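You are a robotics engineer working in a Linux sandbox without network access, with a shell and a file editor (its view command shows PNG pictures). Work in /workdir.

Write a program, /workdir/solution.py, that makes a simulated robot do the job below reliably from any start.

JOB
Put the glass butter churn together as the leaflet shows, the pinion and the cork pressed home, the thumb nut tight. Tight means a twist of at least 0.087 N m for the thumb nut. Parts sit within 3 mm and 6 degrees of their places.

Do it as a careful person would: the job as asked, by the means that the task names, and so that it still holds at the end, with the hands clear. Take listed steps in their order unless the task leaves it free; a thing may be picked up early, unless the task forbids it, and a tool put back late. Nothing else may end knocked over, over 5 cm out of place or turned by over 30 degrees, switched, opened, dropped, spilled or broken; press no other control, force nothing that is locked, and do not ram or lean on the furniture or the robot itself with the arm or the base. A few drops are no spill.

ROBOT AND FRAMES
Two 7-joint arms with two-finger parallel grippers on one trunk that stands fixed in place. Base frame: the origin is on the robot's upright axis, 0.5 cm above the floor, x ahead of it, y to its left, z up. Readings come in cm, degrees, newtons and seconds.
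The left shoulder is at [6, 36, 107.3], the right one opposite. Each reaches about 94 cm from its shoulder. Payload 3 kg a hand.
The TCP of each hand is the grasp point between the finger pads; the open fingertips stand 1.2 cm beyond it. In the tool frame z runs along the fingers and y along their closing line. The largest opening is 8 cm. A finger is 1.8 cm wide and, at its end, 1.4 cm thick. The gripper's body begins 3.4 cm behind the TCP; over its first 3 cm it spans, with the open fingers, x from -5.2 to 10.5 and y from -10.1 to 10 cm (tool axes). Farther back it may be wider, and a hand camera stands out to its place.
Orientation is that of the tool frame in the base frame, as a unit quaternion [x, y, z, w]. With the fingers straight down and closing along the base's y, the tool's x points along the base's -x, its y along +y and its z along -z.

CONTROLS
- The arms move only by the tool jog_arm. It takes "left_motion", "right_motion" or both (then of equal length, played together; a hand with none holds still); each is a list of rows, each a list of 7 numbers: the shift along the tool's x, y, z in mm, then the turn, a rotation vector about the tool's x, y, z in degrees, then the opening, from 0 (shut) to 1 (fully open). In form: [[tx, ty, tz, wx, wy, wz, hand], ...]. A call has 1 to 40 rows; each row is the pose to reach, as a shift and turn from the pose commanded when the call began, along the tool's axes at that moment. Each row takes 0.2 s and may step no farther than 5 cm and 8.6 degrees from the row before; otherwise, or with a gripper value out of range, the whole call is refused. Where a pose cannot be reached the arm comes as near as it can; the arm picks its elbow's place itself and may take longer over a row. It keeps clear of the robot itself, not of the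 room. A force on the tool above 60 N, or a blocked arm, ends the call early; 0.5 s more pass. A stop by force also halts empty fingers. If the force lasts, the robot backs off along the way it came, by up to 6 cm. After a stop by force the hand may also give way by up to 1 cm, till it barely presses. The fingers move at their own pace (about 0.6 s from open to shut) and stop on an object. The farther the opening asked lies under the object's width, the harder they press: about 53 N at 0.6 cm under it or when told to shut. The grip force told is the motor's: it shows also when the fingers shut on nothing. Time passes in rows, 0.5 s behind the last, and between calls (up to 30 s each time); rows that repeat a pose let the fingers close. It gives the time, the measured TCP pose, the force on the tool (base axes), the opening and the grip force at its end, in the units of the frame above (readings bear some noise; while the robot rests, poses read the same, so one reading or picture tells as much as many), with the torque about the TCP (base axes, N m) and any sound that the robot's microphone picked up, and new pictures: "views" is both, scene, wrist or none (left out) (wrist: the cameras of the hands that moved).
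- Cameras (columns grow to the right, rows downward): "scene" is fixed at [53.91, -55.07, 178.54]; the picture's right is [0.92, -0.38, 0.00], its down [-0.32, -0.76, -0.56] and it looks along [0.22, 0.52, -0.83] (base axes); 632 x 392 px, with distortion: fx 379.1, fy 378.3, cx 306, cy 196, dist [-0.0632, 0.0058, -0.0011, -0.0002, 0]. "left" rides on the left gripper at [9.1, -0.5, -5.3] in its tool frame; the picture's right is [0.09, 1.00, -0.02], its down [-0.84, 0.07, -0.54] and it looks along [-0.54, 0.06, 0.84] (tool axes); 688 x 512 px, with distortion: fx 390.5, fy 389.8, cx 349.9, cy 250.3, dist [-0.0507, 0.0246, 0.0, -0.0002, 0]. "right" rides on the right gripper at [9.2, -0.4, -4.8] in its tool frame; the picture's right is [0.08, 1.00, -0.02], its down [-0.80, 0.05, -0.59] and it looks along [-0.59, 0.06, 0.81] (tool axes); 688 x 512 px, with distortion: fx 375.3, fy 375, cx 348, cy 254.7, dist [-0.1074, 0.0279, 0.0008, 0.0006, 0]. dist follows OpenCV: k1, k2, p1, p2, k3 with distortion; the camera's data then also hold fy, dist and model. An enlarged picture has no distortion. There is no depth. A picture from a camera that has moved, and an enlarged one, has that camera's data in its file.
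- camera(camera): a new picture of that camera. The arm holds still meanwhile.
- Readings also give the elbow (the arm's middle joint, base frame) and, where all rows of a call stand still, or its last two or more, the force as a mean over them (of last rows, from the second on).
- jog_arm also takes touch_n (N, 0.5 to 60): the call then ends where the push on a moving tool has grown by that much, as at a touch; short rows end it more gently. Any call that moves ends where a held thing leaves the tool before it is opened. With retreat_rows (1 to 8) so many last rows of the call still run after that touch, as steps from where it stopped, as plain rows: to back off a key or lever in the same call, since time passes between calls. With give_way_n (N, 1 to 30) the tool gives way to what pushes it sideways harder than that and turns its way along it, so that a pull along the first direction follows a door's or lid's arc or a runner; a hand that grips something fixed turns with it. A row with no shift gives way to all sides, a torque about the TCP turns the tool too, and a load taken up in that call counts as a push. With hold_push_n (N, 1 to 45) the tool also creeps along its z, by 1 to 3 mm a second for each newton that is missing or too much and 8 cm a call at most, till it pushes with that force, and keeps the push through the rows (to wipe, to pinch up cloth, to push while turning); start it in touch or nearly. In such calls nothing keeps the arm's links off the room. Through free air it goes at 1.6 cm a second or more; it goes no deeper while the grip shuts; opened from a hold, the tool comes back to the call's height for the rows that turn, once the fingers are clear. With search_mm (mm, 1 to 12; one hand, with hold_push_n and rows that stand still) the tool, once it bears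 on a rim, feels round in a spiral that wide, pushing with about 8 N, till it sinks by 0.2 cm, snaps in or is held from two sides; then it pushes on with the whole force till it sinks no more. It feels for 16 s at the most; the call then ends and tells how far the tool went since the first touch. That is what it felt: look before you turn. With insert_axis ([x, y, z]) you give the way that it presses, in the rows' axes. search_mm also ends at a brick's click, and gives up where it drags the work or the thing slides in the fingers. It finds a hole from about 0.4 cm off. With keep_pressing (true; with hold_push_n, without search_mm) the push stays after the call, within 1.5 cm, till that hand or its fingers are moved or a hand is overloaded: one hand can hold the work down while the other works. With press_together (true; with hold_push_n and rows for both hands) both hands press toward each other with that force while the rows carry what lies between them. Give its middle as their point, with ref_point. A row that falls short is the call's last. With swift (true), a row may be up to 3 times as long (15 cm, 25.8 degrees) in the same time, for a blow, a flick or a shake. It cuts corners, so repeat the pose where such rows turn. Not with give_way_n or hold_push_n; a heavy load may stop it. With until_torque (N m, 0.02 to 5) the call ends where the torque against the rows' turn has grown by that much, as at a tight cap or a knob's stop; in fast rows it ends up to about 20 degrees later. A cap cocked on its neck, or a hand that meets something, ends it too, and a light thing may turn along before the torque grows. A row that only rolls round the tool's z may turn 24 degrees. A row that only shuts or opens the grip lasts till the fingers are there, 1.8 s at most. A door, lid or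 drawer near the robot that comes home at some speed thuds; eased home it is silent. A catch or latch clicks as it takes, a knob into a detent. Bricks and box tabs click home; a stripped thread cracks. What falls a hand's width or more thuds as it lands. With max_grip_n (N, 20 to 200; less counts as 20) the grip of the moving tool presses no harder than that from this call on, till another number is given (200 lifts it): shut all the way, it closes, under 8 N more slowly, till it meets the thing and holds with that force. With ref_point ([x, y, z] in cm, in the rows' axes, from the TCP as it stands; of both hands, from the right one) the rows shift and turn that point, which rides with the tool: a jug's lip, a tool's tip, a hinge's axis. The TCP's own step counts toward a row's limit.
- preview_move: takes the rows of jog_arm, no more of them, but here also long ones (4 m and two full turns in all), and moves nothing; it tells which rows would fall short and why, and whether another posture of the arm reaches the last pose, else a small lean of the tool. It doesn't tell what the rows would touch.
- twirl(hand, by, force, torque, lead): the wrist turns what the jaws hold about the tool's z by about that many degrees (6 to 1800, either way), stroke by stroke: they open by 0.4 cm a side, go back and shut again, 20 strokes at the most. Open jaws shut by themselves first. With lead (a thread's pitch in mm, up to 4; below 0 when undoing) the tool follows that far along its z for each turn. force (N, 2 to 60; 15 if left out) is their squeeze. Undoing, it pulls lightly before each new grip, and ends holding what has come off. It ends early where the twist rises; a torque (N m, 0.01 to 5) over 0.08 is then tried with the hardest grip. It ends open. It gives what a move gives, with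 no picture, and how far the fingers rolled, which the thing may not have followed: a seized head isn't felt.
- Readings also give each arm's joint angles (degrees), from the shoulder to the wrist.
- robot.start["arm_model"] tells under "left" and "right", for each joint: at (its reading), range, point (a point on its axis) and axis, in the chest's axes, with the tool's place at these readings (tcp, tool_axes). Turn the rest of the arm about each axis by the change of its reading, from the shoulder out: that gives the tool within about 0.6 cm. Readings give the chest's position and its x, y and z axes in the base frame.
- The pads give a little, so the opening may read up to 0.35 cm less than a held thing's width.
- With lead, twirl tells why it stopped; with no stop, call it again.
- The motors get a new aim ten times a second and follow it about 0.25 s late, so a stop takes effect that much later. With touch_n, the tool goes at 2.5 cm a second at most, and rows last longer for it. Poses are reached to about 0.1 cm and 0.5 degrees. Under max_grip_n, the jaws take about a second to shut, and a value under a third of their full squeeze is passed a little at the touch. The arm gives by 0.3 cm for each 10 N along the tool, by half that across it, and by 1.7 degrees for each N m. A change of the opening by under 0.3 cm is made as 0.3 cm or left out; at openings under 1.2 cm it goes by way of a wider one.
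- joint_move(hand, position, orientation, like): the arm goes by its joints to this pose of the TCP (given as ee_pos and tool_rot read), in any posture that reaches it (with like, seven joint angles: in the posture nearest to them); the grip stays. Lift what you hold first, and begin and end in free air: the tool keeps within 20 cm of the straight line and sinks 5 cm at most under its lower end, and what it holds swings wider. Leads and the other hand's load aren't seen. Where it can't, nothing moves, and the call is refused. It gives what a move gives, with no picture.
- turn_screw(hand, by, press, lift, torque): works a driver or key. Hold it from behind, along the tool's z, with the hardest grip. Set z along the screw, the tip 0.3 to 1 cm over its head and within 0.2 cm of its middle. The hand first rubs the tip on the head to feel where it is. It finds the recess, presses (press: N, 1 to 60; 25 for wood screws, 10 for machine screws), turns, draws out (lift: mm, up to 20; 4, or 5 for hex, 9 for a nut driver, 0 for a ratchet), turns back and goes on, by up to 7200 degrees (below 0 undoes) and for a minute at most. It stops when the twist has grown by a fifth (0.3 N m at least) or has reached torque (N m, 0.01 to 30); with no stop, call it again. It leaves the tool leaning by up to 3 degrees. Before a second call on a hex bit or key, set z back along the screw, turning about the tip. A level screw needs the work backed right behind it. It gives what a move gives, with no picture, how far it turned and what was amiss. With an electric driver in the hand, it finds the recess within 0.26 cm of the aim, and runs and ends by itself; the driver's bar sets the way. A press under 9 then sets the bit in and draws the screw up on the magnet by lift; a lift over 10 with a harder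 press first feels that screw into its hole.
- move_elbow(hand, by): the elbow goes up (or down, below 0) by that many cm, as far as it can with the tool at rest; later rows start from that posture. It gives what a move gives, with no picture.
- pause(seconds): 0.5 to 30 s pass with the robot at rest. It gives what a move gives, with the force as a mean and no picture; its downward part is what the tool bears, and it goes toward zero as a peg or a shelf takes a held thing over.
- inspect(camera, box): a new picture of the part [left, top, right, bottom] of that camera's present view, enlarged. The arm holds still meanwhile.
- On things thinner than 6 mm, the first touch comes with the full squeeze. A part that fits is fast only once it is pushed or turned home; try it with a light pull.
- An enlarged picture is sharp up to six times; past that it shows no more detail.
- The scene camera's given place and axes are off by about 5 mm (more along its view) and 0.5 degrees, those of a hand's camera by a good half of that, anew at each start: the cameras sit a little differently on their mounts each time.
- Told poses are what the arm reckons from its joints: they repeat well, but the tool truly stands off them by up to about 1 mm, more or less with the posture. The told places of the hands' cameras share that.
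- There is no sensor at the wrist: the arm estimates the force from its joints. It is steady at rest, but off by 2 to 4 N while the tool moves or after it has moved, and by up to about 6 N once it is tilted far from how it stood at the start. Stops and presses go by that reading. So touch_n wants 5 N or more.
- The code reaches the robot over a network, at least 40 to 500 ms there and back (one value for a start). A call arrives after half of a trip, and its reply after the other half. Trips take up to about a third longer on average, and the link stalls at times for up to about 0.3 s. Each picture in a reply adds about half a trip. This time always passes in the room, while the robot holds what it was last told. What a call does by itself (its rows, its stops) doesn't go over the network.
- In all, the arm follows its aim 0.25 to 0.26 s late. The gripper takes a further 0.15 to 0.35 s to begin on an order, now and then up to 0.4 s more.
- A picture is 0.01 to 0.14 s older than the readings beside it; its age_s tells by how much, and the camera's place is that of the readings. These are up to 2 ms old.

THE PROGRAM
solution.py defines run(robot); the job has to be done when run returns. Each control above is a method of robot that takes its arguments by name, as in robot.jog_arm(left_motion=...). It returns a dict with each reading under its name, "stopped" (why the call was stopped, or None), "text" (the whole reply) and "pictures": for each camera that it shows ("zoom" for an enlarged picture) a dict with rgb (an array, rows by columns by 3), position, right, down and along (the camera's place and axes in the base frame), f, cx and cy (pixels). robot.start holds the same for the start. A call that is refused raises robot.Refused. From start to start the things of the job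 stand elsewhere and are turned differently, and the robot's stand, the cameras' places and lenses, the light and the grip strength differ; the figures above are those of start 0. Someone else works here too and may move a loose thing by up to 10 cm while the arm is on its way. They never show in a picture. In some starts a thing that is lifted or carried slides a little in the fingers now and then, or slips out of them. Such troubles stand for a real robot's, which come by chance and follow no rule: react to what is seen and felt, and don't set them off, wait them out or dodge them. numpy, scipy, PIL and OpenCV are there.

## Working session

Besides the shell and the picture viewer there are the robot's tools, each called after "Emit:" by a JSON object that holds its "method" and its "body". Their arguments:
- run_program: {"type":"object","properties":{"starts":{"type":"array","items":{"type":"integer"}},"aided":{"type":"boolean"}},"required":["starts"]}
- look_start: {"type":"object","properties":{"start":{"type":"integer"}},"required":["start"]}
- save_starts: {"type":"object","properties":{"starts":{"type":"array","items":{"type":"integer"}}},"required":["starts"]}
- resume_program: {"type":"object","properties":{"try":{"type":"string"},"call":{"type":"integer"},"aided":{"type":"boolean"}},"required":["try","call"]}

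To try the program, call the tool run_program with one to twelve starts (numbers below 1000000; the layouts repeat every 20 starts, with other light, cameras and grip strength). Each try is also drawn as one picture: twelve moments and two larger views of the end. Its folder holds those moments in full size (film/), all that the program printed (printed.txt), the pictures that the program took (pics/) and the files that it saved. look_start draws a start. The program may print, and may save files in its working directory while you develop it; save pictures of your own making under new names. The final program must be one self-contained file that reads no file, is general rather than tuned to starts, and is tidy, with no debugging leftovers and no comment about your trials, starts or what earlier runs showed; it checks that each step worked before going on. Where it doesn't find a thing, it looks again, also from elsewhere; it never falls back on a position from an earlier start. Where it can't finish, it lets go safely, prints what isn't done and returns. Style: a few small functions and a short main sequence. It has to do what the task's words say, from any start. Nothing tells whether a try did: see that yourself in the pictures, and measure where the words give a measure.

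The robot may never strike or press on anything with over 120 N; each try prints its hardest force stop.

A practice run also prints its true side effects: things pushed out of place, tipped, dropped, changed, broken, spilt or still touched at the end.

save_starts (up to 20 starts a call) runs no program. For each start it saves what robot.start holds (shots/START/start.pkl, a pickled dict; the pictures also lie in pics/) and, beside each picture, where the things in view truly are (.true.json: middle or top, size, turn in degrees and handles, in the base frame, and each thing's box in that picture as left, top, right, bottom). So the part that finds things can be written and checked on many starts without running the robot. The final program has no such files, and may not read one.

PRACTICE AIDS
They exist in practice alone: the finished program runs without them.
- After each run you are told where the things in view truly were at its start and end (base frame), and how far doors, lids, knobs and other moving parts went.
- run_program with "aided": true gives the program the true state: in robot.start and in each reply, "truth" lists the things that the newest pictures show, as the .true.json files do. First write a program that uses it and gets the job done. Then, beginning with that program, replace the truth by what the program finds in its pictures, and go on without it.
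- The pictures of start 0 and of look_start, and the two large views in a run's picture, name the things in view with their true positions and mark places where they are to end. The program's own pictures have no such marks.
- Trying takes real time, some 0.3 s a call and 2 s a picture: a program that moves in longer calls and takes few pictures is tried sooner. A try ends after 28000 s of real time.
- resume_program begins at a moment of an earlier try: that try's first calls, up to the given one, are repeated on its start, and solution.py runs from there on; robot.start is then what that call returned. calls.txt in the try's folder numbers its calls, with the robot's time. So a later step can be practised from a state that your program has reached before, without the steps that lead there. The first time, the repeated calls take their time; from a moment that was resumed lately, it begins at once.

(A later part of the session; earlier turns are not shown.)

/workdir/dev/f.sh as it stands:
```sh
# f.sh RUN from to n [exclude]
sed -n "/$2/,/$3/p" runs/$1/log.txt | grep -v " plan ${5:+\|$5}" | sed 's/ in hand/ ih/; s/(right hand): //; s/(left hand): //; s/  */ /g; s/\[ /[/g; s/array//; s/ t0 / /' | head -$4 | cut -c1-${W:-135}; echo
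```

```bash
cd /workdir && X='s/ f \[.*gap/ gap/; s/jog {.touch_n.} //'; W=150 bash dev/f.sh 036_start78 "install *paddle" "END" 60 "settle\|rest_at\|is_seated\|glance  v" | sed "$X" | head -32;  W=150 bash dev/f.sh 036_start84 "examine pinion" "PRINT" 60 "settle"| sed "$X";  W=150 bash dev/f.sh 036_start87 "> pick *paddle" "PRINT" 60 "settle\|glance jar" | sed "$X" | awk 'NR>3 && NR<16 || NR>22'
```

```text
 50 #48 > install paddle
 50 #48 > pick paddle 6.59 35
 54 #52 glance paddle[63.75 42.52 84.53] y31 t0.5 ERR[0.15 -0.08 -0.07] y-90 v25 (paddle q0.89)
 56 #54 glance paddle[63.81 42.54 84.65] y31 t1.0 ERR[0.21 -0.06 0.05] y-90 v26 (paddle q0.86)
 56 #54 examine paddle[63.74 42.52 84.73] y31 t0.4 ERR[0.14 -0.08 0.13] y-90 
 64 #61 check_hold paddle[65.02 42.47 87.25] y33 t7.8 ERR[1.42 -0.13 1.55] y-92 q0.58 v[28] gap 0.6 ih [-6.92 0.23 12.36]
 64 #61 > thread_on paddle -19.42
 70 #65 glance jar[71.02 13.17 83.58] y0 t0.0 ERR[0.12 -0.03 -0.12] y119 v29 (jar q0.88)
 70 #65 find_entry [71.02 13.17 86.54] ('q0.88 v[29]', ([70.9 , 13.2 , 86.71]))
 72 #68 check_hold paddle[68.63 14.06 96.25] y12 t6.5 ERR[-0.17 -0.14 2.15] y-88 t22 q0.73 v[31] gap 0.62 ih [-9.03 0.13 11.28]
 82 #72 lower -0.94 
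 87 #76 PRINT trouble: the jar is not where it was
 87 #76 > recover jar
 87 #76 > put_down paddle[63.74 42.52 84.73] y31 t0.4 ERR[0.84 26.32 -9.97] y-70 t33 6.59
 96 #80 lower -0.87 
 98 #82 > scan jar
 102 #86 glance jar[64.82 15.1 83.56] y-0 t0.0 ERR[0.02 -0.1 -0.14] y123 v34 (jar q0.89)
 102 #86 > install paddle
 102 #86 > pick paddle 6.46 35
 107 #89 PRINT trouble: the paddle is not where it was
 107 #89 > recover paddle
 107 #89 > scan paddle
 155 #154 PRINT Stopped, because could not find the paddle. Not done: paddle, lid, pinion, wheel, washer, nut, screw, cork.
 162 #157 FINAL pad 26.9/-1.8/81 lid 16.8/-10.5/0 pin 39.9/-3.0/0 whe 45.4/-2.0/0 was 53.7/-3.2/0 nut 51.7/-4.4/0 cor 41.4/-0.6/0
 162 #157 END cpu 30 pics 91

 170 #132 examine pinion[66.38 -12.2 85.54] y13 t0.3 ERR[0.08 0. 0.04] y-120 
 177 #138 check_hold pinion[66.38 -12.23 88.07] y12 t0.2 ERR[0.08 -0.03 0.07] y-119 q0.88 v[41] gap 1.61 ih [-1.01 -0.02 1.32]
 177 #138 > thread_on pinion 28.89
 182 #142 glance lid[73.74 1.33 96.7 ] y5 t0.3 ERR[0.04 0.03 -0. ] y0 v42 (lid q0.91)
 182 #142 find_entry [73.77 1.33 101.83] ('q0.97 v[42]', ([73.7 , 1.3 , 101.89]))
 183 #144 check_hold pinion[73.87 1.42 102.24] y24 t0.2 ERR[0.07 0.02 0.04] y-120 q0.94 v[43] gap 1.61 ih [-0.98 -0.01 1.33]
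 190 #148 row 13 touch [73.79 1.4 101.63] gap 1.61
 190 #148 lower 0.10 
 192 #149 jog {'hold_push_n'} None [73.72 1.46 101.29] gap 1.63
 200 #154 jog {'hold_push_n'} None [73.58 1.45 101.31] gap 1.63
 208 #159 jog {'hold_push_n'} None [73.45 1.35 101.27] gap 1.63
 213 #163 PRINT Stopped, because the pinion does not snap home. Not done: pinion, wheel, washer, nut, screw, cork.

 41 #40 examine paddle[72.07 35.62 87.78] y17 t3.1 ERR[0.27 -0.78 -0.02] y91 
 47 #46 check_hold paddle[72.06 35.65 90.27] y17 t3.1 ERR[0.26 -0.75 -0.03] y91 q0.61 v[24] gap 0.74 ih [-8.69 0.8 12.72]
 47 #46 > thread_on paddle -27.72
 54 #50 find_entry [72.33 1.1 90.05] ('q0.91 v[25]', ([72.3 , 1.1 , 90.04]))
 55 #53 check_hold paddle[72.42 1.16 100.56] y-11 t2.9 ERR[-0.08 -0.84 0.06] y91 q0.62 v[27] gap 0.74 ih [-8.61 0.76 12.69]
 68 #61 row 5 touch [72.47 1.77 105.36] gap 0.74
 69 #62 row 3 touch [72.47 1.81 105.36] gap 0.74
 69 #62 lower 2.23 
 73 #66 find_entry [72.34 1.1 90.07] ('q0.90 v[28]', ([72.3 , 1.1 , 90.04]))
 74 #69 check_hold paddle[73.28 1.33 100.72] y-9 t8.0 ERR[0.88 -0.67 0.12] y95 q0.61 v[30] gap 0.74 ih [-7.91 0.17 13.01]
 84 #74 row 5 touch [73.44 0.67 105.2 ] gap 0.74
 86 #75 row 4 touch [73.42 0.68 105.2 ] gap 0.74
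 109 #97 check_hold paddle[73.26 0.49 100.68] y-18 t7.2 ERR[0.76 -0.81 0.28] y88 t8 q0.64 v[36] gap 0.74 ih [-7.11 0.41 13.7 ]
 124 #106 lower -0.63 
 129 #111 glance v37 (paddle q0.48) true [73.9, 1.0, 95.0] t29
 129 #111 PRINT trouble: the paddle is not where it was
```

```bash
cd /workdir && wc -l src/*.py && cat src/10_things.py
```

```text
  210 src/10_things.py
  283 src/20_vision.py
  165 src/30_hand.py
  189 src/40_bench.py
  369 src/50_job.py
 1216 total
"""Put the glass butter churn together: paddle, lid, pinion, crank wheel, washer, thumb nut, cork.

Lengths are in cm and angles in degrees. Things are found by fitting edge models to the hand cameras'
pictures; the kit's size and the counter's height are measured anew at every start.
"""
from dataclasses import dataclass, field, replace
from functools import lru_cache

import cv2
import numpy as np
from scipy.spatial.transform import Rotation

UP = np.array([0.0, 0.0, 1.0])


class Trouble(Exception):
    """A step did not work, perhaps because a thing is missing, and can be tried again."""

    def __init__(self, message, missing=None):
        super().__init__(message)
        self.missing = missing


class Impasse(Exception):
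    """The job cannot go on."""


# ---------------------------------------------------------------- geometry

def norm(vectors):
    return np.linalg.norm(vectors, axis=-1)


def wrap(angle, period=360):
    return (angle + period / 2) % period - period / 2


def bearing(vector):
    return np.degrees(np.arctan2(vector[1], vector[0]))


def level(angle):
    """Horizontal unit vectors at these bearings."""
    angle = np.radians(angle)
    return np.stack([np.cos(angle), np.sin(angle), 0 * angle], axis=-1)


def at_height(point, z):
    return np.array([point[0], point[1], z])


def turn(rotvec):
    return Rotation.from_rotvec(rotvec, degrees=True).as_matrix()


def turn_vector(matrix):
    return Rotation.from_matrix(matrix).as_rotvec(degrees=True)


def attitude(heading, lean):
    """Tool axes: fingers closing level, leaning from straight down toward the heading, camera ahead."""
    return turn(UP * heading) @ turn([0, -lean, 0]) @ np.diag([1.0, -1.0, -1.0])


# ---------------------------------------------------------------- the kit

@dataclass
class Shape:
    """A thing at its nominal size, upright on its foot."""
    drums: tuple = ()   # solid cylinders: (radius, bottom, top, x of the axis)
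    rings: tuple = ()   # further circular edges: (radius, height, x of the axis)
    wires: tuple = ()   # further straight edges: (end, end)
    cores: tuple = ()   # cylinders that hide what is behind them, but show no edges
    bulk: tuple = ()    # further cylinders that a hand has to keep out of
    colour: str = ""
    patch: tuple = ()   # where the colour shows from above: (radius, height)
    yaws: tuple = (0,)  # turns about its axis that change its outline
    turns: tuple = ()   # turns that only move its stud or handle
    plain: str = ""     # a simpler shape to find it by at first
    found: float = 0.6  # the share of its edges that a picture has to show


def gear_wires(teeth, root, tip):
    corners = [level(360 * (tooth + part) / teeth) * radius + UP * 0.89 for tooth in range(teeth)
               for part, radius in ((0, root), (0.17, tip), (0.45, tip), (0.62, root))]
    return tuple(zip(corners, corners[1:] + corners[:1]))


def blade_wires():
    edges = [((3.6, -0.3, 8.4), (3.6, 0.3, 8.4))]
    edges += [((0.5, y, 8.4), (3.6, y, 8.4)) for y in (-0.3, 0.3)]
    return tuple(np.array(edge) @ turn(UP * angle) for edge in edges for angle in (0, 90, 180, 270))


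def pad_wires():
    tip = ((0.85, 4.2, 1.03), (0.85, 5.15, 1.03))
    return tuple(np.array(edge) * [1, side, 1] for edge in (*PAD_SEAMS, tip) for side in (-1, 1))


PAD_SEAMS = (((0.9, 4.93, -0.45), (0.9, 4.93, 0.9)), ((0.75, 4.81, -0.555), (-0.7, 4.81, -0.555)))
STUD, CORK_HOLE, HANDLE = 4.31, -3.0, 2.53
SHAPES = {
    "pads": Shape(wires=pad_wires()),
    "jar": Shape(rings=((4.9, 12.2, 0), (5.4, 13, 0), (5.35, 0.6, 0), (1.2, 3.2, 0), (0.9, 3.2, 0), (0.44, 2.5, 0)),
                 bulk=((5.8, 0, 13.16, 0),), found=0.48),
    "paddle": Shape(drums=((0.4, 8.5, 16.07, 0),), rings=((0.2, 16.4, 0),), wires=blade_wires(),
                    bulk=((3.7, 3, 8.5, 0), (0.4, 0, 16.4, 0)), colour="wood", patch=(0.55, 8.5),
                    yaws=range(0, 90, 4), plain="blades"),
    "blades": Shape(wires=blade_wires(), yaws=range(0, 90, 3)),
    "lid": Shape(drums=((5.7, 0, 1.35, 0), (1.205, 1.5, 3.12, 0), (0.9, 1.5, 3.12, STUD), (0.4, 3.12, 5.56, STUD)),
                 rings=((0.465, 3.12, 0), (0.728, 1.5, CORK_HOLE), (0.29, 5.78, STUD)), bulk=((0.4, 3, 5.8, STUD),),
                 colour="teal", patch=(5.0, 1.5), turns=range(0, 360, 3), plain="rim"),
    "rim": Shape(drums=((5.7, 0, 1.35, 0), (1.205, 1.5, 3.12, 0))),
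    "hole": Shape(rings=((0.728, 0, 0),), found=0.75),
    "stud": Shape(drums=((0.4, -1.0, -0.22, 0),), rings=((0.29, 0, 0),)),
    "pinion": Shape(drums=((0.752, 0.92, 1.83, 0),), rings=((0.443, 1.83, 0),), wires=gear_wires(12, 0.925, 1.235),
                    cores=((1.08, 0, 0.89, 0),), bulk=((1.24, 0, 0.9, 0),), colour="brass", patch=(0.65, 1.83),
                    yaws=range(0, 30, 5)),
    "wheel": Shape(drums=((0.905, 0.87, 1.29, 0), (0.32, 0.87, 3.5, HANDLE), (0.59, 3.95, 5.97, HANDLE)),
                   rings=((0.445, 1.29, 0), (0.3, 6.45, HANDLE)), wires=gear_wires(35, 2.975, 3.295),
                   cores=((3.15, 0, 0.87, 0),), bulk=((3.3, 0, 0.9, 0), (0.62, 3.5, 6.5, HANDLE)), colour="red",
                   patch=(2.4, 0.87), yaws=range(0, 10, 2), turns=tuple(np.arange(35) * 360 / 35), found=0.45),
    "washer": Shape(drums=((1.05, 0, 0.3, 0),), rings=((0.432, 0.3, 0),), colour="steel", patch=(0.75, 0.3),
                    found=0.72),
    "nut": Shape(drums=((1.3, 0.25, 1.55, 0),), rings=((1.25, 1.7, 0),), bulk=((1.3, 0, 1.72, 0),),
                 colour="brass", patch=(0.6, 1.72), found=0.72),
    "cork": Shape(drums=((1.095, 0.6, 1.95, 0),), rings=((0.895, 2.23, 0),), bulk=((1.1, 0, 2.23, 0),),
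                  colour="wood", patch=(0.6, 2.23)),
}


@dataclass
class Thing:
    """A shape, stretched to the kit's size, at a pose."""
    name: str
    foot: np.ndarray
    scale: np.ndarray
    axes: np.ndarray = field(default_factory=lambda: np.eye(3))

    @property
    def shape(self):
        return SHAPES[self.name]

    @property
    def yaw(self):
        return bearing(self.axes[:, 0])

    @property
    def tilt(self):
        return np.degrees(np.arccos(min(1, self.axes[2, 2])))

    def world(self, points):
        return self.foot + (np.asarray(points) * self.scale) @ self.axes.T

    def local(self, points):
        return (points - self.foot) @ self.axes / self.scale

    def nudged(self, step):
        """After a shift (3 numbers), a turn (3) and a relative growth in width and height (2)."""
        return Thing(self.name, self.foot + step[:3], self.scale * (1 + step[[6, 6, 7]]), turn(step[3:6]) @ self.axes)

    def swung(self, rotvec, pivot):
        """After a turn about a point."""
        return replace(self, foot=pivot + turn(rotvec) @ (self.foot - pivot), axes=turn(rotvec) @ self.axes)

    def cylinders(self):
        """Upright cylinders that hold the thing: rows of x, y, top, radius."""
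        return np.array([[*self.world([x, 0, top]), radius * self.scale[0]]
                         for radius, _, top, x in self.shape.drums + self.shape.bulk])

    def hull(self):
        """Points all round the thing."""
        return self.world(np.vstack([level(np.arange(0, 360, 30)) * radius + [x, 0, z]
                                     for radius, *ends, x in self.shape.drums + self.shape.bulk for z in ends]))


@dataclass
class Step:
    """How a part is taken and where it goes. Heights on the part and on its base are nominal."""
    side: str           # the hand that fits it
    rest: float         # the height of its foot over the counter as it is laid out
    grip: tuple         # x of the gripped axis, and the height that the fingertips come down to
    width: float        # the width there
    squeeze: float      # newtons
    base: str           # what it goes on
    seat: tuple         # x and height of its foot on the base
    entry: float        # the height on the base at which it has to be threaded on
    guide: str          # the thing by which that place is found
    mark: str = ""      # the shape that shows right at that place
    proud: float = 0.6  # how far above its seat it may come to a stop in the fingers
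    pressed: bool = False


STEPS = {
    "paddle": Step("left", 1.0, (0, 14.0), 0.8, 40, "jar", (0, 1.0), 3.25, "jar"),
    "lid": Step("left", 1.0, (0, 1.75), 2.4, 60, "jar", (0, 12.3), 17.4, "paddle"),
    "pinion": Step("right", 1.0, (0, 0.3), 2.0, 60, "lid", (0, 3.25), 5.25, "lid", "", 0.9, pressed=True),
    "wheel": Step("right", 2.0, (HANDLE, 3.9), 1.2, 50, "lid", (STUD, 3.12), 5.78, "lid", "stud"),
    "washer": Step("right", 2.0, (0, -0.65), 2.1, 30, "lid", (STUD, 4.43), 5.78, "wheel", "stud", 1.0),
    "nut": Step("right", 1.0, (0, 0.3), 2.55, 40, "lid", (STUD, 5.48), 5.78, "wheel", "stud"),
    "cork": Step("right", 1.2, (0, 0.98), 2.2, 60, "lid", (CORK_HOLE, 0.9), 1.5, "pinion", "hole", 1.0, pressed=True),
}
STANDS = {"paddle": (1.8, 3.5), "wheel": (2.1, 2.0), "washer": (0.7, 2.0), "cork": (2.0, 1.8)}   # radius, height


def grip_point(part, lean):
    """Where the TCP goes to take a part."""
    step = STEPS[part.name]
    depth = 1.1 * np.cos(np.radians(lean)) + 0.9 * np.sin(np.radians(lean))
    return part.world([step.grip[0], 0, step.grip[1] + depth / part.scale[2]])
```

```bash
cd /workdir && cat src/20_vision.py
```

```text
# ---------------------------------------------------------------- seeing

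# Ranges of log(red / green) and log(blue / green), less those of the surroundings.
COLOURS = {
    "teal": ((-1.5, -0.18), (-0.3, 0.5)),
    "red": ((0.38, 3.0), (-0.45, 0.8)),
    "brass": ((0.04, 0.6), (-4.0, -0.38)),
    "wood": ((0.08, 0.42), (-0.65, -0.04)),
    "steel": ((-0.25, -0.025), (0.05, 0.45)),
}


def sample(image, pixels):
    """The image's values at these pixels; zero outside it."""
    flat = pixels.reshape(-1, 2).astype(np.float32)
    grid = np.pad(flat, ((0, -len(flat) % 1024), (0, 0))).reshape(-1, 1024, 2)
    values = cv2.remap(image, grid, None, cv2.INTER_LINEAR).reshape(-1, *image.shape[2:])
    return values[:len(flat)].reshape(pixels.shape[:-1] + image.shape[2:])


class View:
    """A hand camera's picture, with the camera's place corrected as the hand has found it to be."""

    def __init__(self, picture, hand):
        self.rgb = np.asarray(picture["rgb"], np.float32)
        self.size = np.array(self.rgb.shape[1::-1])
        self.focal = np.array([picture["f"], picture.get("fy", picture["f"])])
        self.middle = np.array([picture["cx"], picture["cy"]])
        self.dist = np.array(picture.get("dist", np.zeros(5)), float)
        self.tcp, self.tool, self.gap = hand.tcp, hand.axes, hand.gap
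        told = np.column_stack([picture[key] for key in ("right", "down", "along")])
        twist = hand.axes @ hand.camera_turn @ hand.axes.T
        self.eye = hand.tcp + twist @ (picture["position"] - hand.tcp) + hand.axes @ hand.camera_shift
        self.axes = twist @ told
        self.smooth = cv2.GaussianBlur(self.rgb, (0, 0), 1.0)

    def project(self, points):
        seen = (points - self.eye) @ self.axes
        flat = seen[..., :2] / np.maximum(seen[..., 2:], 0.1)
        square = np.minimum((flat ** 2).sum(-1, keepdims=True), 2)
        return self.middle + self.focal * flat * (1 + square * (self.dist[0] + square * self.dist[1]))

    def ray(self, pixel):
        flat = ((np.asarray(pixel) - self.middle) / self.focal).reshape(1, 1, 2)
        ray = self.axes @ np.append(cv2.undistortPoints(flat, np.eye(3), self.dist), 1)
        return ray / norm(ray)

    def density(self, point):
        """Pixels per cm at a point."""
        return self.focal[0] / max((point - self.eye) @ self.axes[:, 2], 3)

    def shows(self, points, border=3):
        pixels = self.project(points)
        return np.all((pixels > border) & (pixels < self.size - 1 - border), axis=-1)

    def mask(self, colour, window):
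        """Where a colour stands out from the `window` pixels around it."""
        logs = np.log(self.smooth + 6)
        hue = logs - logs[..., [1]]
        small = np.clip(128 + 100 * hue[4::8, 4::8], 0, 255).astype(np.uint8)
        half = int(np.clip(window / 16, 3, 40))
        around = cv2.medianBlur(np.pad(small, ((half, half), (half, half), (0, 0)), "reflect"), 2 * half + 1)
        hue -= (cv2.resize(around[half:-half, half:-half], tuple(self.size)) - 127.5) / 100
        low, high = np.transpose(COLOURS[colour])
        return np.all((hue[..., ::2] > low) & (hue[..., ::2] < high), axis=-1).astype(np.float32)

    @lru_cache(maxsize=4)
    def grain(self, blur):
        """Each pixel's edge direction as a vector of the doubled angle, up to 1 long at a clear edge."""
        image = cv2.GaussianBlur(self.rgb, (0, 0), blur)
        dy, dx = np.gradient(image * blur, axis=(0, 1))
        xx, yy, xy = (dx * dx).sum(-1), (dy * dy).sum(-1), (dx * dy).sum(-1)
        return (np.dstack([xx - yy, 2 * xy]) / (xx + yy + 12)[..., None]).astype(np.float32)


def behind_thing(points, eye, thing):
    """Which points a thing's drums hide from the eye."""
    start = thing.local(points)
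    way = thing.local(eye) - start
    hidden = np.zeros(len(points), bool)
    for radius, bottom, top, x in thing.shape.drums + thing.shape.cores:
        enter = np.maximum((bottom + 0.02 - start[:, 2]) / way[:, 2], 0)
        leave = (top - 0.02 - start[:, 2]) / way[:, 2]
        off = start[:, :2] - [x, 0]
        nearest = np.clip(-(off * way[:, :2]).sum(1) / (norm(way[:, :2]) ** 2 + 1e-9), enter, leave)
        hidden |= (enter < leave) & (norm(off + nearest[:, None] * way[:, :2]) < radius - 0.004)
    return hidden


def behind_fingers(points, view):
    start = (points - view.tcp) @ view.tool
    way = (view.eye - points) @ view.tool + 1e-9
    hidden = np.zeros(len(points), bool)
    for box in (((-1.05, -0.06, -1.3), (1.0, 1.45, 1.3)), ((-1.2, 0.5, -4), (1.25, 2.5, -0.5))):
        for side in (-1, 1):
            times = ((np.array(box) + [0, view.gap / 2, 0])[:, None] * [1, side, 1] - start) / way
            hidden |= np.maximum(times.min(0).max(1), 0) < times.max(0).min(1)
    return hidden


def edge_points(shape, eye, spacing, most):
    """Points on a shape's edges as the eye would see them, and the edges' directions there."""
    circles, wires, points, ways = list(shape.rings), list(shape.wires), [], []
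    for radius, bottom, top, x in shape.drums:
        circles += [(radius, top, x), (radius, bottom, x)]
        off = eye[:2] - [x, 0]
        if norm(off) > 1.5 * radius:
            spread = np.degrees(np.arccos(radius / norm(off)))
            sides = level(bearing(off) + np.array([-spread, spread])) * radius + [x, 0, 0]
            wires += [(side + UP * bottom, side + UP * top) for side in sides]
    for radius, z, x in circles:
        angles = np.linspace(0, 360, int(np.clip(6.3 * radius / spacing, 12, most)), endpoint=False)
        points.append(level(angles) * radius + [x, 0, z])
        ways.append(level(angles + 90))
    starts, ends = np.reshape(wires, (-1, 2, 3)).transpose(1, 0, 2)
    counts = np.ceil(norm(np.cross(ends - starts, eye - ends)) / norm(eye - ends) / spacing - 0.3)
    wire, place = np.nonzero(np.arange(counts.max(initial=0)) < counts[:, None])
    spans = (ends - starts)[wire]
    points.append(starts[wire] + ((place + 0.5) / counts[wire])[:, None] * spans)
    return np.vstack(points), np.vstack(ways + [spans / norm(spans)[:, None]])


def outline(thing, view, spacing, others=(), most=120):
    """A thing's unhidden edge points, in its own frame, and the edges' normals in the picture."""
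    points, ways = edge_points(thing.shape, thing.local(view.eye), spacing, most)
    world = thing.world(points)
    hidden = behind_fingers(world, view) & (thing.name != "pads")
    for body in (thing, *others):
        hidden |= behind_thing(world, view.eye, body)
    along = (view.project(thing.world(points + 0.01 * ways)) - view.project(world))[~hidden]
    return points[~hidden], along[:, ::-1] * [1, -1] / (norm(along)[:, None] + 1e-9)


def agreement(edges, normals):
    nx, ny = normals.T
    return edges[..., 0] * (nx * nx - ny * ny) + edges[..., 1] * 2 * nx * ny


def edge_match(view, grain, thing, shifts, others):
    """How many of the thing's edge points agree with the picture after each of these shifts, and out of how many."""
    points, normals = outline(thing, view, 0.25, others, most=24)
    if len(points) < 8:
        return np.zeros(len(shifts)), 8
    edges = sample(grain, view.project(thing.world(points) + shifts[:, None]))
    return agreement(edges, normals).sum(1), len(points)


def colour_match(view, thing, shifts):
    """How much of the thing's colour shows where it should after each of these shifts."""
    if not thing.shape.colour:
        return np.ones(len(shifts))
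    radius, z = thing.shape.patch
    patch = thing.world(level(np.arange(0, 360, 30)) * radius + UP * z)
    mask = view.mask(thing.shape.colour, 6 * thing.cylinders()[:, 3].max() * view.density(thing.foot))
    return sample(mask, view.project(patch + shifts[:, None])).mean(1)


def search(view, guess, radius, step, yaws=(0,), count=1, others=()):
    """The best matches for a thing on a level grid around a guess, each at least 2 cm from the better ones."""
    ticks = np.arange(-round(radius / step), round(radius / step) + 1) * step
    shifts = np.stack(np.meshgrid(ticks, ticks, [0.0]), -1).reshape(-1, 3)
    shifts = shifts[norm(shifts) < radius + step / 2]
    colours = colour_match(view, guess, shifts) if radius > 3 else np.zeros(len(shifts))
    likely = np.argsort(-colours)[:2000 if len(yaws) > 1 else None]
    shifts, grain = shifts[likely], view.grain(max(0.7, round(0.4 * step * view.density(guess.foot), 1)))
    turned = [replace(guess, axes=guess.axes @ turn(UP * yaw)) for yaw in yaws]
    agreeing, totals = zip(*(edge_match(view, grain, thing, shifts, others) for thing in turned))
    scores = 0.4 * colours[likely] + np.array(agreeing) / np.mean(totals)
    found = []
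    for _ in range(count):
        yaw, place = np.unravel_index(scores.argmax(), scores.shape)
        found.append(replace(turned[yaw], foot=guess.foot + shifts[place]))
        scores[:, norm(shifts - shifts[place]) < 2] = -9
    return found


def nearest_edges(view, pixels, normals, reach):
    """For each pixel, how far along its normal the picture's edge lies, and how clear that is (0 to 1)."""
    offsets = np.arange(-reach - 2, reach + 2.1, 0.5)
    profile = sample(view.smooth, pixels[:, None] + offsets[:, None] * normals[:, None])
    slope, offsets = norm(profile[:, 4:] - profile[:, :-4]) / 2, offsets[3:-3]
    before, here, after = slope[:, :-2], slope[:, 1:-1], slope[:, 2:]
    merit = np.sqrt(here) * (here >= before) * (here > after) * np.exp(-0.7 * (offsets / reach) ** 2)
    best = (np.arange(len(pixels)), merit.argmax(1))
    fraction = (after - before)[best] / np.maximum(2 * (2 * here - before - after)[best], 1e-6)
    clear = (merit[best] > 0) * here[best] ** 2 / (here[best] ** 2 + 4)
    return offsets[best[1]] + 0.5 * np.clip(fraction, -0.5, 0.5), clear


def shown_outline(view, thing, border, others):
    """The part of a thing's outline that lies in the picture, with its pixels."""
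    points, normals = outline(thing, view, 5 / view.density(thing.foot), others)
    shown = view.shows(thing.world(points), border)
    return points[shown], normals[shown], view.project(thing.world(points[shown]))


def edge_errors(view, thing, reach, others):
    """The distances from a thing's edges to the picture's, how clear those are, and how a nudge moves them."""
    points, normals, pixels = shown_outline(view, thing, reach + 3, others)
    if len(points) < 8:
        return np.zeros(1), np.zeros(1), np.zeros((1, 8))
    slopes = [((view.project(thing.nudged(step).world(points)) - pixels) * normals).sum(1) * 1e3
              for step in np.eye(8) / 1e3]
    return *nearest_edges(view, pixels, normals, reach), np.column_stack(slopes)


def evidence(view, thing, others=()):
    """The share of a thing's outline that the picture shows."""
    reach = np.round(2 * max(1.3, 0.03 * view.density(thing.foot))) / 2 + 0.5
    points, normals, pixels = shown_outline(view, thing, reach + 3, others)
    if len(points) < 8:
        return 0
    distance, clear = nearest_edges(view, pixels, normals, reach)
    edges = sample(view.grain(1.3), pixels + distance[:, None] * normals)
    return np.mean((clear > 0.4) & (agreement(edges, normals) > 0.6 * norm(edges)))


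def freedom(place=1.0, height=0.05, tilt=0.0, yaw=10.0, width=0.0, tallness=0.0):
    """How far a fit may take each of a thing's numbers from the guess."""
    return np.array([place, place, height, tilt, tilt, yaw, width, tallness]) + 1e-6


def fit(views, guess, spread, others=(), reach=8):
    """Pulls a thing's edges onto the pictures'. Gives the thing and the share of its edges that are there."""
    step = np.zeros(8)
    for reach in np.ceil(np.geomspace(reach, 1.9, 6)):
        errors = [edge_errors(view, guess.nudged(step), reach, others) for view in views]
        distance, clear, slopes = map(np.concatenate, zip(*errors))
        change = np.zeros(8)
        for tolerance in reach * np.array([1, 0.5, 0.35, 0.3]):
            weights = 0.3 * clear / (1 + ((distance - slopes @ change) / tolerance) ** 2) ** 2
            normal = (slopes.T * weights) @ slopes + np.diag(spread ** -2)
            change = np.linalg.solve(normal, (slopes.T * weights) @ distance - step / spread ** 2)
        step += change
    return guess.nudged(step), np.mean([evidence(view, guess.nudged(step), others) for view in views])


def place_pads(views, pads):
    """Shifts the finger pads to where the pictures go from their black to the fingers' white."""
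    ticks = np.arange(-1.4, 1.41, 0.08)
    shifts = np.stack(np.meshgrid(ticks, ticks, ticks), -1).reshape(-1, 1, 3)
    score = -0.05 * norm(shifts[:, 0]) ** 2
    for view, side in zip(views, (-1, 1)):
        seams = np.vstack([np.linspace(*seam, 8) for seam in PAD_SEAMS]) * [1, side, 1]
        light = np.log(view.smooth.mean(-1) + 30)
        inner, outer = (pads.world(seams + [0, side * off, 0]) + shifts for off in (-0.07, 0.07))
        contrast = sample(light, view.project(outer)) - sample(light, view.project(inner))
        score += np.where(view.shows(inner) & view.shows(outer), np.minimum(contrast, 0.5), 0.25).mean(1)
    return replace(pads, foot=pads.foot + shifts[score.argmax(), 0])


def recognise(view, guess, slack, spread, others=()):
    """Finds a thing up to `slack` away from a guess, at any turn, and fits it."""
    reach = np.clip(0.15 * view.density(guess.foot), 5, 14)
    plain = replace(guess, name=guess.shape.plain or guess.name)
    rough = search(view, plain, slack, max(slack / 12, 0.05), plain.shape.yaws, others=others)[0]
    if guess.shape.turns:
        rough = replace(fit([view], rough, spread, others, reach)[0], name=guess.name)
        rough = search(view, rough, 0, 0.25, guess.shape.turns, others=others)[0]
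    if guess.name == "paddle":   # it can lean in its socket, which the blades hardly show
        blades, grain = rough.world([0, 0, 8.4]), view.grain(0.04 * view.density(rough.world([0, 0, 16])))
        rough = replace(rough, name=guess.name).swung(np.degrees(np.cross(rough.axes[:, 2], UP)), blades)
        leaning = [rough.swung([x, y, 0], blades) for x in range(-5, 6) for y in range(-5, 6) if x * x + y * y < 27]
        rough = max(leaning, key=lambda thing: np.divide(*edge_match(view, grain, thing, np.zeros((1, 3)), others)))
    return fit([view], rough, spread, others, reach)


def rough_lid(views):
    """The lid's place and size, from its patch of colour in two or more pictures."""
    sights = []
    for view in views:
        mask = cv2.morphologyEx(view.mask("teal", 600).astype(np.uint8), cv2.MORPH_OPEN, np.ones((5, 5)))
        outlines = cv2.findContours(mask, cv2.RETR_EXTERNAL, cv2.CHAIN_APPROX_NONE)[0]
        discs = [(cv2.contourArea(cv2.convexHull(line)), *cv2.minEnclosingCircle(line)) for line in outlines]
        discs = [(area, middle) for area, middle, radius in discs if radius > 25 and area > 2.4 * radius ** 2]
        if discs:
            area, middle = max(discs)
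            sights.append((view, np.eye(3) - np.outer(view.ray(middle), view.ray(middle)), np.sqrt(area / np.pi)))
    if len(sights) < 2:
        return None
    top = np.linalg.solve(sum(across for _, across, _ in sights), sum(across @ view.eye for view, across, _ in sights))
    width = np.median([radius / view.density(top) for view, _, radius in sights]) / 5.7
    return Thing("lid", top - UP * 1.2, np.array([width, width, 1])) if 0.7 < width < 1.35 else None
```

```bash
cd /workdir && cat src/30_hand.py src/40_bench.py
```

```text
# ---------------------------------------------------------------- a hand and its camera

@lru_cache
def gripper_points(opening):
    """Points that fill the fingers, the gripper, its camera and the wrist, in the tool frame."""
    y = opening / 2
    blocks = (((-0.9, 0.9), (y, y + 1.4), (-0.6, 1.1)), ((-1.1, 1.1), (y + 0.3, y + 2), (-1.9, -1)),
              ((-1.1, 1.1), (y + 0.3, y + 2.6), (-3.4, -2.3)), ((-2, 2), (0, 10.3), (-4, -3.4)),
              ((-2.8, 2.8), (0, 10.3), (-9, -5)), ((-5.2, -3.2), (0, 1.6), (-8, -4)),
              ((3.5, 6.5), (0, 2), (-6, -5)), ((7.2, 10.8), (0, 2.4), (-5, -3.4)), ((-4.5, 4.5), (0, 4.5), (-14, -10)))
    grids = [np.meshgrid(*(np.linspace(a, b, int(b - a) + 2) for a, b in block)) for block in blocks]
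    half = np.vstack([np.reshape(grid, (3, -1)).T for grid in grids])
    return np.vstack([half, half * [1, -1, 1]])


POSTURE = [-110, 45, 115, 130, -55, 55, -145]   # elbow out, and every joint far from the ends of its range


class Hand:
    """One arm. It keeps the last readings (tcp, axes, gap) and the pose it was sent to (aim, heading, lean)."""

    def __init__(self, robot, side):
        self.robot, self.side, self.snaps = robot, side, 0
        self.outward = 1 if side == "left" else -1
        self.shoulder = np.add(robot.start["chest position"], [6, 36 * self.outward, 0])
        self.read(robot.start)
        self.heading, self.opening = 180 * self.outward, min(self.gap, 8)
        self.accept_pose()
        self.camera_turn, self.camera_shift = np.eye(3), np.zeros(3)
        self.lens = self.look()
        self.hold = self.origin = None

    def read(self, reply):
        self.reply = reply
        self.tcp = np.array(reply[self.side + "_ee_pos"], float)
        self.axes = Rotation.from_quat(reply[self.side + "_tool_rot"]).as_matrix()
        self.gap = reply[self.side + "_finger_gap"]
        self.snaps += any(line.startswith("heard") and "snap" in line for line in reply["text"].splitlines())

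    def accept_pose(self):
        """Takes the measured pose as the commanded one."""
        self.aim, self.aim_axes = self.tcp, self.axes
        self.heading += wrap(bearing(self.axes[:, 1]) + 90 - self.heading)
        self.lean = np.degrees(np.arcsin(self.axes[2, 0]))

    def facing(self, point):
        return bearing(point - self.shoulder)

    def spare_reach(self, point, heading, lean):
        """How much farther the wrist could be from the shoulder at this pose."""
        along = attitude(heading, lean)[:, 2]
        wrist = point - 20.7 * along - self.shoulder
        return 71.9 - np.hypot(wrist @ along, norm(np.cross(wrist, along)) - 8.8)

    def headings(self, point, lean):
        """The headings that the wrist can take over a point."""
        return self.facing(point) + self.outward * (np.arange(-40, 76, 5) if lean > 10 else np.arange(-55, 246, 5))

    @property
    def held(self):
        """The thing in the fingers, in the base frame (`hold` has it in the tool's)."""
        return self.hold and replace(self.hold, foot=self.tcp + self.axes @ self.hold.foot,
                                     axes=self.axes @ self.hold.axes)

    @held.setter
    def held(self, thing):
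        self.hold = thing and replace(thing, foot=(thing.foot - self.tcp) @ self.axes, axes=self.axes.T @ thing.axes)

    def row(self, point, axes, opening):
        shift, spin = (point - self.aim) @ self.aim_axes * 10, turn_vector(self.aim_axes.T @ axes)
        return [float(value) for value in (*shift, *spin, opening / 8)]

    def jog(self, rows, **options):
        self.read(self.robot.jog_arm(**{self.side + "_motion": rows}, **options))
        return self.reply["stopped"]

    def move(self, point, heading=None, lean=None, step=3.0, **options):
        """Moves on a straight line, `step` cm a row. Gives the reason if it was stopped on the way."""
        start = np.array([*self.aim, self.heading, self.lean])
        goal = np.array([*point, self.heading if heading is None else heading, self.lean if lean is None else lean])
        count = max(norm((goal - start)[:3]) / step, norm((goal - start)[3:]) / 7.5, 1)
        stations = np.linspace(start, goal, int(np.ceil(count)) + 1)[1:]
        for leg in np.array_split(stations, len(stations) // 40 + 1):
            stopped = self.jog([self.row(at[:3], attitude(*at[3:]), self.opening) for at in leg], **options)
            if stopped:
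                self.heading = min(leg, key=lambda at: norm(at[:3] - self.tcp)
                                   + norm(turn_vector(self.axes.T @ attitude(*at[3:]))))[3]
                self.accept_pose()
                return stopped
            self.aim, (self.heading, self.lean) = leg[-1, :3], leg[-1, 3:]
            self.aim_axes = attitude(self.heading, self.lean)
        if not options and norm(self.aim - self.tcp) > 0.5:
            self.accept_pose()
        return None

    def rest_at(self, point):
        """Goes to a point in free air and takes an easy posture there."""
        orientation = Rotation.from_matrix(attitude(0, 35)).as_quat().tolist()
        try:
            self.read(self.robot.joint_move(hand=self.side, position=point.tolist(), orientation=orientation,
                                            like=POSTURE))
            self.heading = 0
            self.accept_pose()
        except self.robot.Refused:
            self.move(point, 0, 35)

    def settle(self, within):
        """Works off the error that the joints' friction leaves at the TCP, or at the foot of what is held."""
        offset = self.hold.foot if self.hold else np.zeros(3)
        for _ in range(6):
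            error = self.aim - self.tcp + (self.aim_axes - self.axes) @ offset
            skew = turn_vector(self.aim_axes @ self.axes.T)
            if norm(skew) > 5 or norm(error) > 0.8:
                self.accept_pose()
                raise Trouble(f"the {self.side} hand does not get to its place")
            if norm(skew) > 0.8:
                self.jog([self.row(2 * self.aim - self.tcp, turn(skew) @ self.aim_axes, self.opening)])
            elif norm(error * [1, 1, 0.4]) > within:
                self.jog([self.row(self.aim + 0.8 * error, self.aim_axes, self.opening)])
            else:
                return

    def grip(self, opening, **options):
        self.opening = min(opening, 8)
        self.jog([self.row(self.aim, self.aim_axes, self.opening)] * 2, **options)

    def press(self, force, dwell=7, spin=0):
        """Presses straight down for `dwell` rows and turns by `spin` under that force. The push stays on."""
        angles = np.r_[np.zeros(dwell), np.linspace(0, spin, int(abs(spin) / 7) + 2)[1:]]
        stopped = self.jog([self.row(self.aim, turn(UP * angle) @ self.aim_axes, self.opening) for angle in angles],
                           hold_push_n=force, insert_axis=(-UP @ self.aim_axes).tolist())
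        self.heading += spin
        self.aim_axes = turn(UP * spin) @ self.aim_axes
        if stopped:
            self.accept_pose()

    def loosen(self, opening):
        """Opens the fingers, which ends any push on what they held."""
        self.grip(opening)
        self.accept_pose()

    def look(self):
        return View(self.robot.camera(camera=self.side)["pictures"][self.side], self)

    def zoom(self, points, margin):
        """An enlarged picture of these points and a margin around them."""
        lens = self.lens
        points = lens.tcp + (points - self.tcp) @ self.axes @ lens.tool.T
        pixels, margin = lens.project(points), margin * lens.density(points.mean(0))
        low, high = np.clip([pixels.min(0) - margin, pixels.max(0) + margin], 0, lens.size)
        half = lens.size / 2 * np.clip(max((high - low) / lens.size), 1 / 6, 0.99)
        middle = np.clip((low + high) / 2, half, lens.size - half)
        box = [int(edge) for edge in (*(middle - half), *(middle + half))]
        return View(self.robot.inspect(camera=self.side, box=box)["pictures"]["zoom"], self)

    def calibrate(self):
        """Corrects the camera's told place by where it sees the open finger pads."""
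        self.grip(8)
        pads = Thing("pads", self.tcp, np.ones(3), self.axes)
        views = [self.zoom(pads.world([[0.4, 4.8 * side, 0]]), 2) for side in (-1, 1)]
        seen, share = fit(views, place_pads(views, pads), freedom(0.5, 0.5, 0.1, 0.3), reach=12)
        if share > 0.8:
            self.camera_turn, self.camera_shift = seen.axes.T @ self.axes, (self.tcp - seen.foot) @ seen.axes
            self.lens = self.look()
        return share > 0.8
# ---------------------------------------------------------------- the bench

# Places on the counter to look at: x, and y toward the hand's own side.
STATIONS = ((70, 26), (70, 8), (73, 42), (80, 24), (60, 32), (70, -8), (80, 6), (60, 12), (70, 56))


class Bench:
    """Where the things were last seen, and how a hand looks at them and gets about among them."""

    def __init__(self, robot):
        self.hands = {side: Hand(robot, side) for side in ("left", "right")}
        self.working = self.hands["left"]
        self.things, self.homes, self.snags, self.fitted, self.screwed = {}, {}, [], [], 0
        self.counter, self.scale = None, np.ones(3)
        self.ceiling = min(hand.tcp[2] for hand in self.hands.values()) - 3

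    def cylinders(self, without=None):
        """What a hand has to keep out of: the things, the parts' stands, and whatever the fingers have met."""
        stands = [[*self.homes[name].foot[:2], self.counter + top * self.scale[2], radius * self.scale[0]]
                  for name, (radius, top) in STANDS.items() if name in self.homes]
        things = [thing.cylinders() for name, thing in self.things.items() if name != without]
        return np.vstack([np.zeros((0, 4)), *stands, *things, *self.snags])

    def lowest(self, hand, point, heading, lean, margin):
        """The lowest height of the TCP over a point at which the hand and its load clear everything."""
        if self.counter is None:
            return self.ceiling
        body = np.vstack([gripper_points(round(hand.gap, 1))] + ([hand.hold.hull()] if hand.hold else []))
        body = body @ attitude(heading, lean).T + at_height(point, 0)
        radii = np.zeros(len(body))
        if hand.hold:
            body = np.vstack([body, at_height(point, 0) + attitude(heading, lean) @ hand.hold.foot])
            radii = np.append(radii, hand.hold.cylinders()[:, 3].max())
        posts = self.cylinders()
        near = norm(body[:, None, :2] - posts[:, :2]) < radii[:, None] + posts[:, 3] + margin
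        ground = np.where(near, posts[:, 2], 0).max(1, initial=self.counter + 2.2)
        return (ground - body[:, 2]).max() + margin / 2

    def travel(self, hand, point, heading, lean):
        """Goes over the things to a point, or to as near above it as is clear."""
        start, goal = np.array([*hand.aim, hand.heading, hand.lean]), np.array([*point, heading, lean])
        span = norm((goal - start)[:2]) + norm((goal - start)[3:]) / 5
        height = max(self.lowest(hand, at[:3], *at[3:], 1.2 if span < 10 else 3.5)
                     for at in np.linspace(start, goal, int(span / 1.5) + 2))
        end = at_height(point, max(point[2], self.lowest(hand, point, heading, lean, 1.2)))
        stopped = hand.aim[2] < height - 0.05 and hand.move(at_height(hand.aim, height))
        stopped = stopped or hand.move(at_height(end, max(height, end[2])), heading, lean)
        stopped = stopped or end[2] < height - 0.05 and hand.move(end)
        if stopped or norm(hand.tcp - end) > 2:
            raise Trouble(f"the {hand.side} hand did not arrive: {stopped or 'out of reach'}")

    def park(self, hand):
        point = np.array([57, 6 + 42 * hand.outward, self.ceiling])
        if norm((hand.aim - point)[:2]) > 1:
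            if self.things:
                self.travel(hand, point, 0, 35)
            hand.rest_at(point)

    def engage(self, side):
        """Gives a hand, with the other one out of its way."""
        if self.working.side != side:
            self.park(self.working)
            self.working = self.hands[side]
        return self.working

    def note(self, thing):
        """Keeps a thing's pose. If it is fitted, the rest of the churn is turned and shifted to suit it."""
        if thing.name in self.fitted:
            base, off = self.things[STEPS[thing.name].base], STEPS[thing.name].seat[0] * self.scale[0]
            spin = (thing.yaw - self.things["lid"].yaw if thing.name == "lid"
                    else bearing((thing.foot - base.foot) * off) - base.yaw if off else 0)
            shift = at_height(thing.foot - base.foot - level(base.yaw + spin) * off, 0)
            if thing.name == "paddle":   # it has some play
                shift *= 1 - 0.2 / max(norm(shift), 0.2)
            for name in ["jar"] + self.fitted:
                self.things[name] = self.things[name].swung(UP * spin, base.foot)
                self.things[name].foot += shift
        if norm((thing.foot - self.homes.get(thing.name, thing).foot)[:2]) < 0.6:
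            self.homes[thing.name] = thing
        self.things[thing.name] = thing

    def glance(self, hand, guess, slack, spread):
        """Looks for a thing near a guess from where the hand is. Gives the thing, or None, and the picture."""
        turned = [replace(guess, axes=guess.axes @ turn(UP * yaw)).hull() for yaw in (0, 90, 180, 270)]
        view = hand.zoom(np.vstack(turned), slack + 0.2)
        others = [thing for thing in (hand.held, *self.things.values()) if thing and thing.name != guess.name]
        seen, share = recognise(view, guess, slack, spread, others)
        return seen if share > guess.shape.found else None, view

    def spot(self, hand, view, name):
        """Tries the likeliest places for a thing in a wide picture."""
        heights = [self.things[name].foot[2]] if name in self.things else []
        for rest in () if name in self.fitted else (STEPS[name].rest, 1, 0) if name in STEPS else (0,):
            if all(abs(self.counter + rest * self.scale[2] - height) > 0.4 for height in heights):
                heights.append(self.counter + rest * self.scale[2])
        for height in heights:
            middle = Thing(name, at_height(view.eye, height), self.scale)
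            for guess in search(view, middle, 28, 0.25, middle.shape.yaws, count=3):
                in_view = view.shows(guess.hull()) & ~behind_fingers(guess.hull(), view)
                if in_view.mean() > 0.6 and colour_match(view, guess, np.zeros((1, 3)))[0] > 0.2:
                    seen = self.glance(hand, guess, 1.0, freedom(height=0.3))[0]
                    if seen:
                        return seen
        return None

    def overlook(self, hand, place):
        """A wide picture, from high up, with a place on the counter near its middle."""
        heading, lens = hand.facing(place), hand.lens
        to_base = attitude(heading, 40) @ lens.tool.T
        ahead = to_base @ (lens.eye - lens.tcp + 28 * lens.ray(lens.size * [0.5, 0.42]))
        point = at_height(place - ahead, self.ceiling)
        self.travel(hand, point + level(heading) * min(hand.spare_reach(point, heading, 40) - 2, 0), heading, 40)
        return hand.look()

    def scan(self, hand, name, others=()):
        """Looks for a thing, and for others on the way, from one place after another."""
        missing, places = [name, *others], [np.array([x, y * hand.outward, 0]) for x, y in STATIONS]
        if name in self.things:
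            last = self.things[name].foot
            places = [last] + sorted(places, key=lambda place: norm((place - last)[:2]))
        for place in places:
            view = self.overlook(hand, place)
            for seen in filter(None, [self.spot(hand, view, wanted) for wanted in missing]):
                self.note(seen)
                missing.remove(seen.name)
            if not missing:
                return
        if name in missing:
            raise Impasse(f"could not find the {name}")

    def behold(self, hand, name, point, heading, lean, spread, slack=1.0):
        """Looks closely at a thing, with the TCP at a point or above it."""
        self.travel(hand, point, heading, lean)
        seen, view = self.glance(hand, self.things[name], slack, spread)
        if not seen:
            raise Trouble(f"the {name} is not where it was", missing=name)
        self.note(seen)
        return view

    def examine(self, hand, name, heading, lean, spread):
        """Measures a loose part from two sides, the second with the fingers over it, and checks that it lies still."""
        views, places = [], []
        for back in (4, 0):
            point = grip_point(self.things[name], lean) - level(heading) * back + UP * (2 + back / 2)
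            views.append(self.behold(hand, name, point, heading, lean, spread))
            places.append(grip_point(self.things[name], lean))
        if norm((places[1] - places[0])[:2]) > 0.3:
            raise Trouble(f"the {name} does not lie still")
        self.note(fit(views, self.things[name], spread)[0])
        return self.things[name]

    def find_lid(self):
        """Calibrates the cameras and finds the lid, and so roughly the counter's height and the kit's size."""
        left, right = self.hands.values()
        for hand in (right, left):
            calibrated = hand.calibrate()
            self.park(hand)
            if not (calibrated or hand.calibrate()):
                raise Impasse(f"the {hand.side} camera does not see its fingers")
        views = []
        for x, y in STATIONS:
            views.append(self.overlook(left, np.array([x, y, 0])))
            lid = rough_lid(views[-3:])
            lid = lid and self.glance(left, fit(views[-3:], lid, freedom(height=1, width=0.1))[0], 0.6,
                                      freedom(width=0.05, tallness=0.05))[0]
            if lid:
                return self.take_measure(lid)
        raise Impasse("could not find the lid")

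    def survey(self):
        """Finds the jar, and measures the counter's height and the kit's size on the lid and the paddle."""
        left = self.hands["left"]
        if "paddle" not in self.things:
            self.find_lid()
            self.scan(left, "paddle", ["jar"])
        if "jar" not in self.things:
            self.scan(self.engage("right"), "jar")
        for name, spread in (("lid", freedom(height=0.5, width=0.01, tallness=0.05)),
                             ("paddle", freedom(height=0.03, tallness=0.03))):
            self.take_measure(self.examine(self.engage("left"), name, left.facing(self.things[name].foot), 35, spread))

    def take_measure(self, part):
        """Takes the kit's size and the counter's height from a part that stands on its board."""
        self.scale, self.counter = part.scale, part.foot[2] - STEPS[part.name].rest * part.scale[2]
        self.ceiling = self.counter + 25
        self.note(part)
        for name, thing in self.things.items():
            rest = STEPS[name].rest if name in STEPS else 0
            thing.scale, thing.foot = self.scale, at_height(thing.foot, self.counter + rest * self.scale[2])
```

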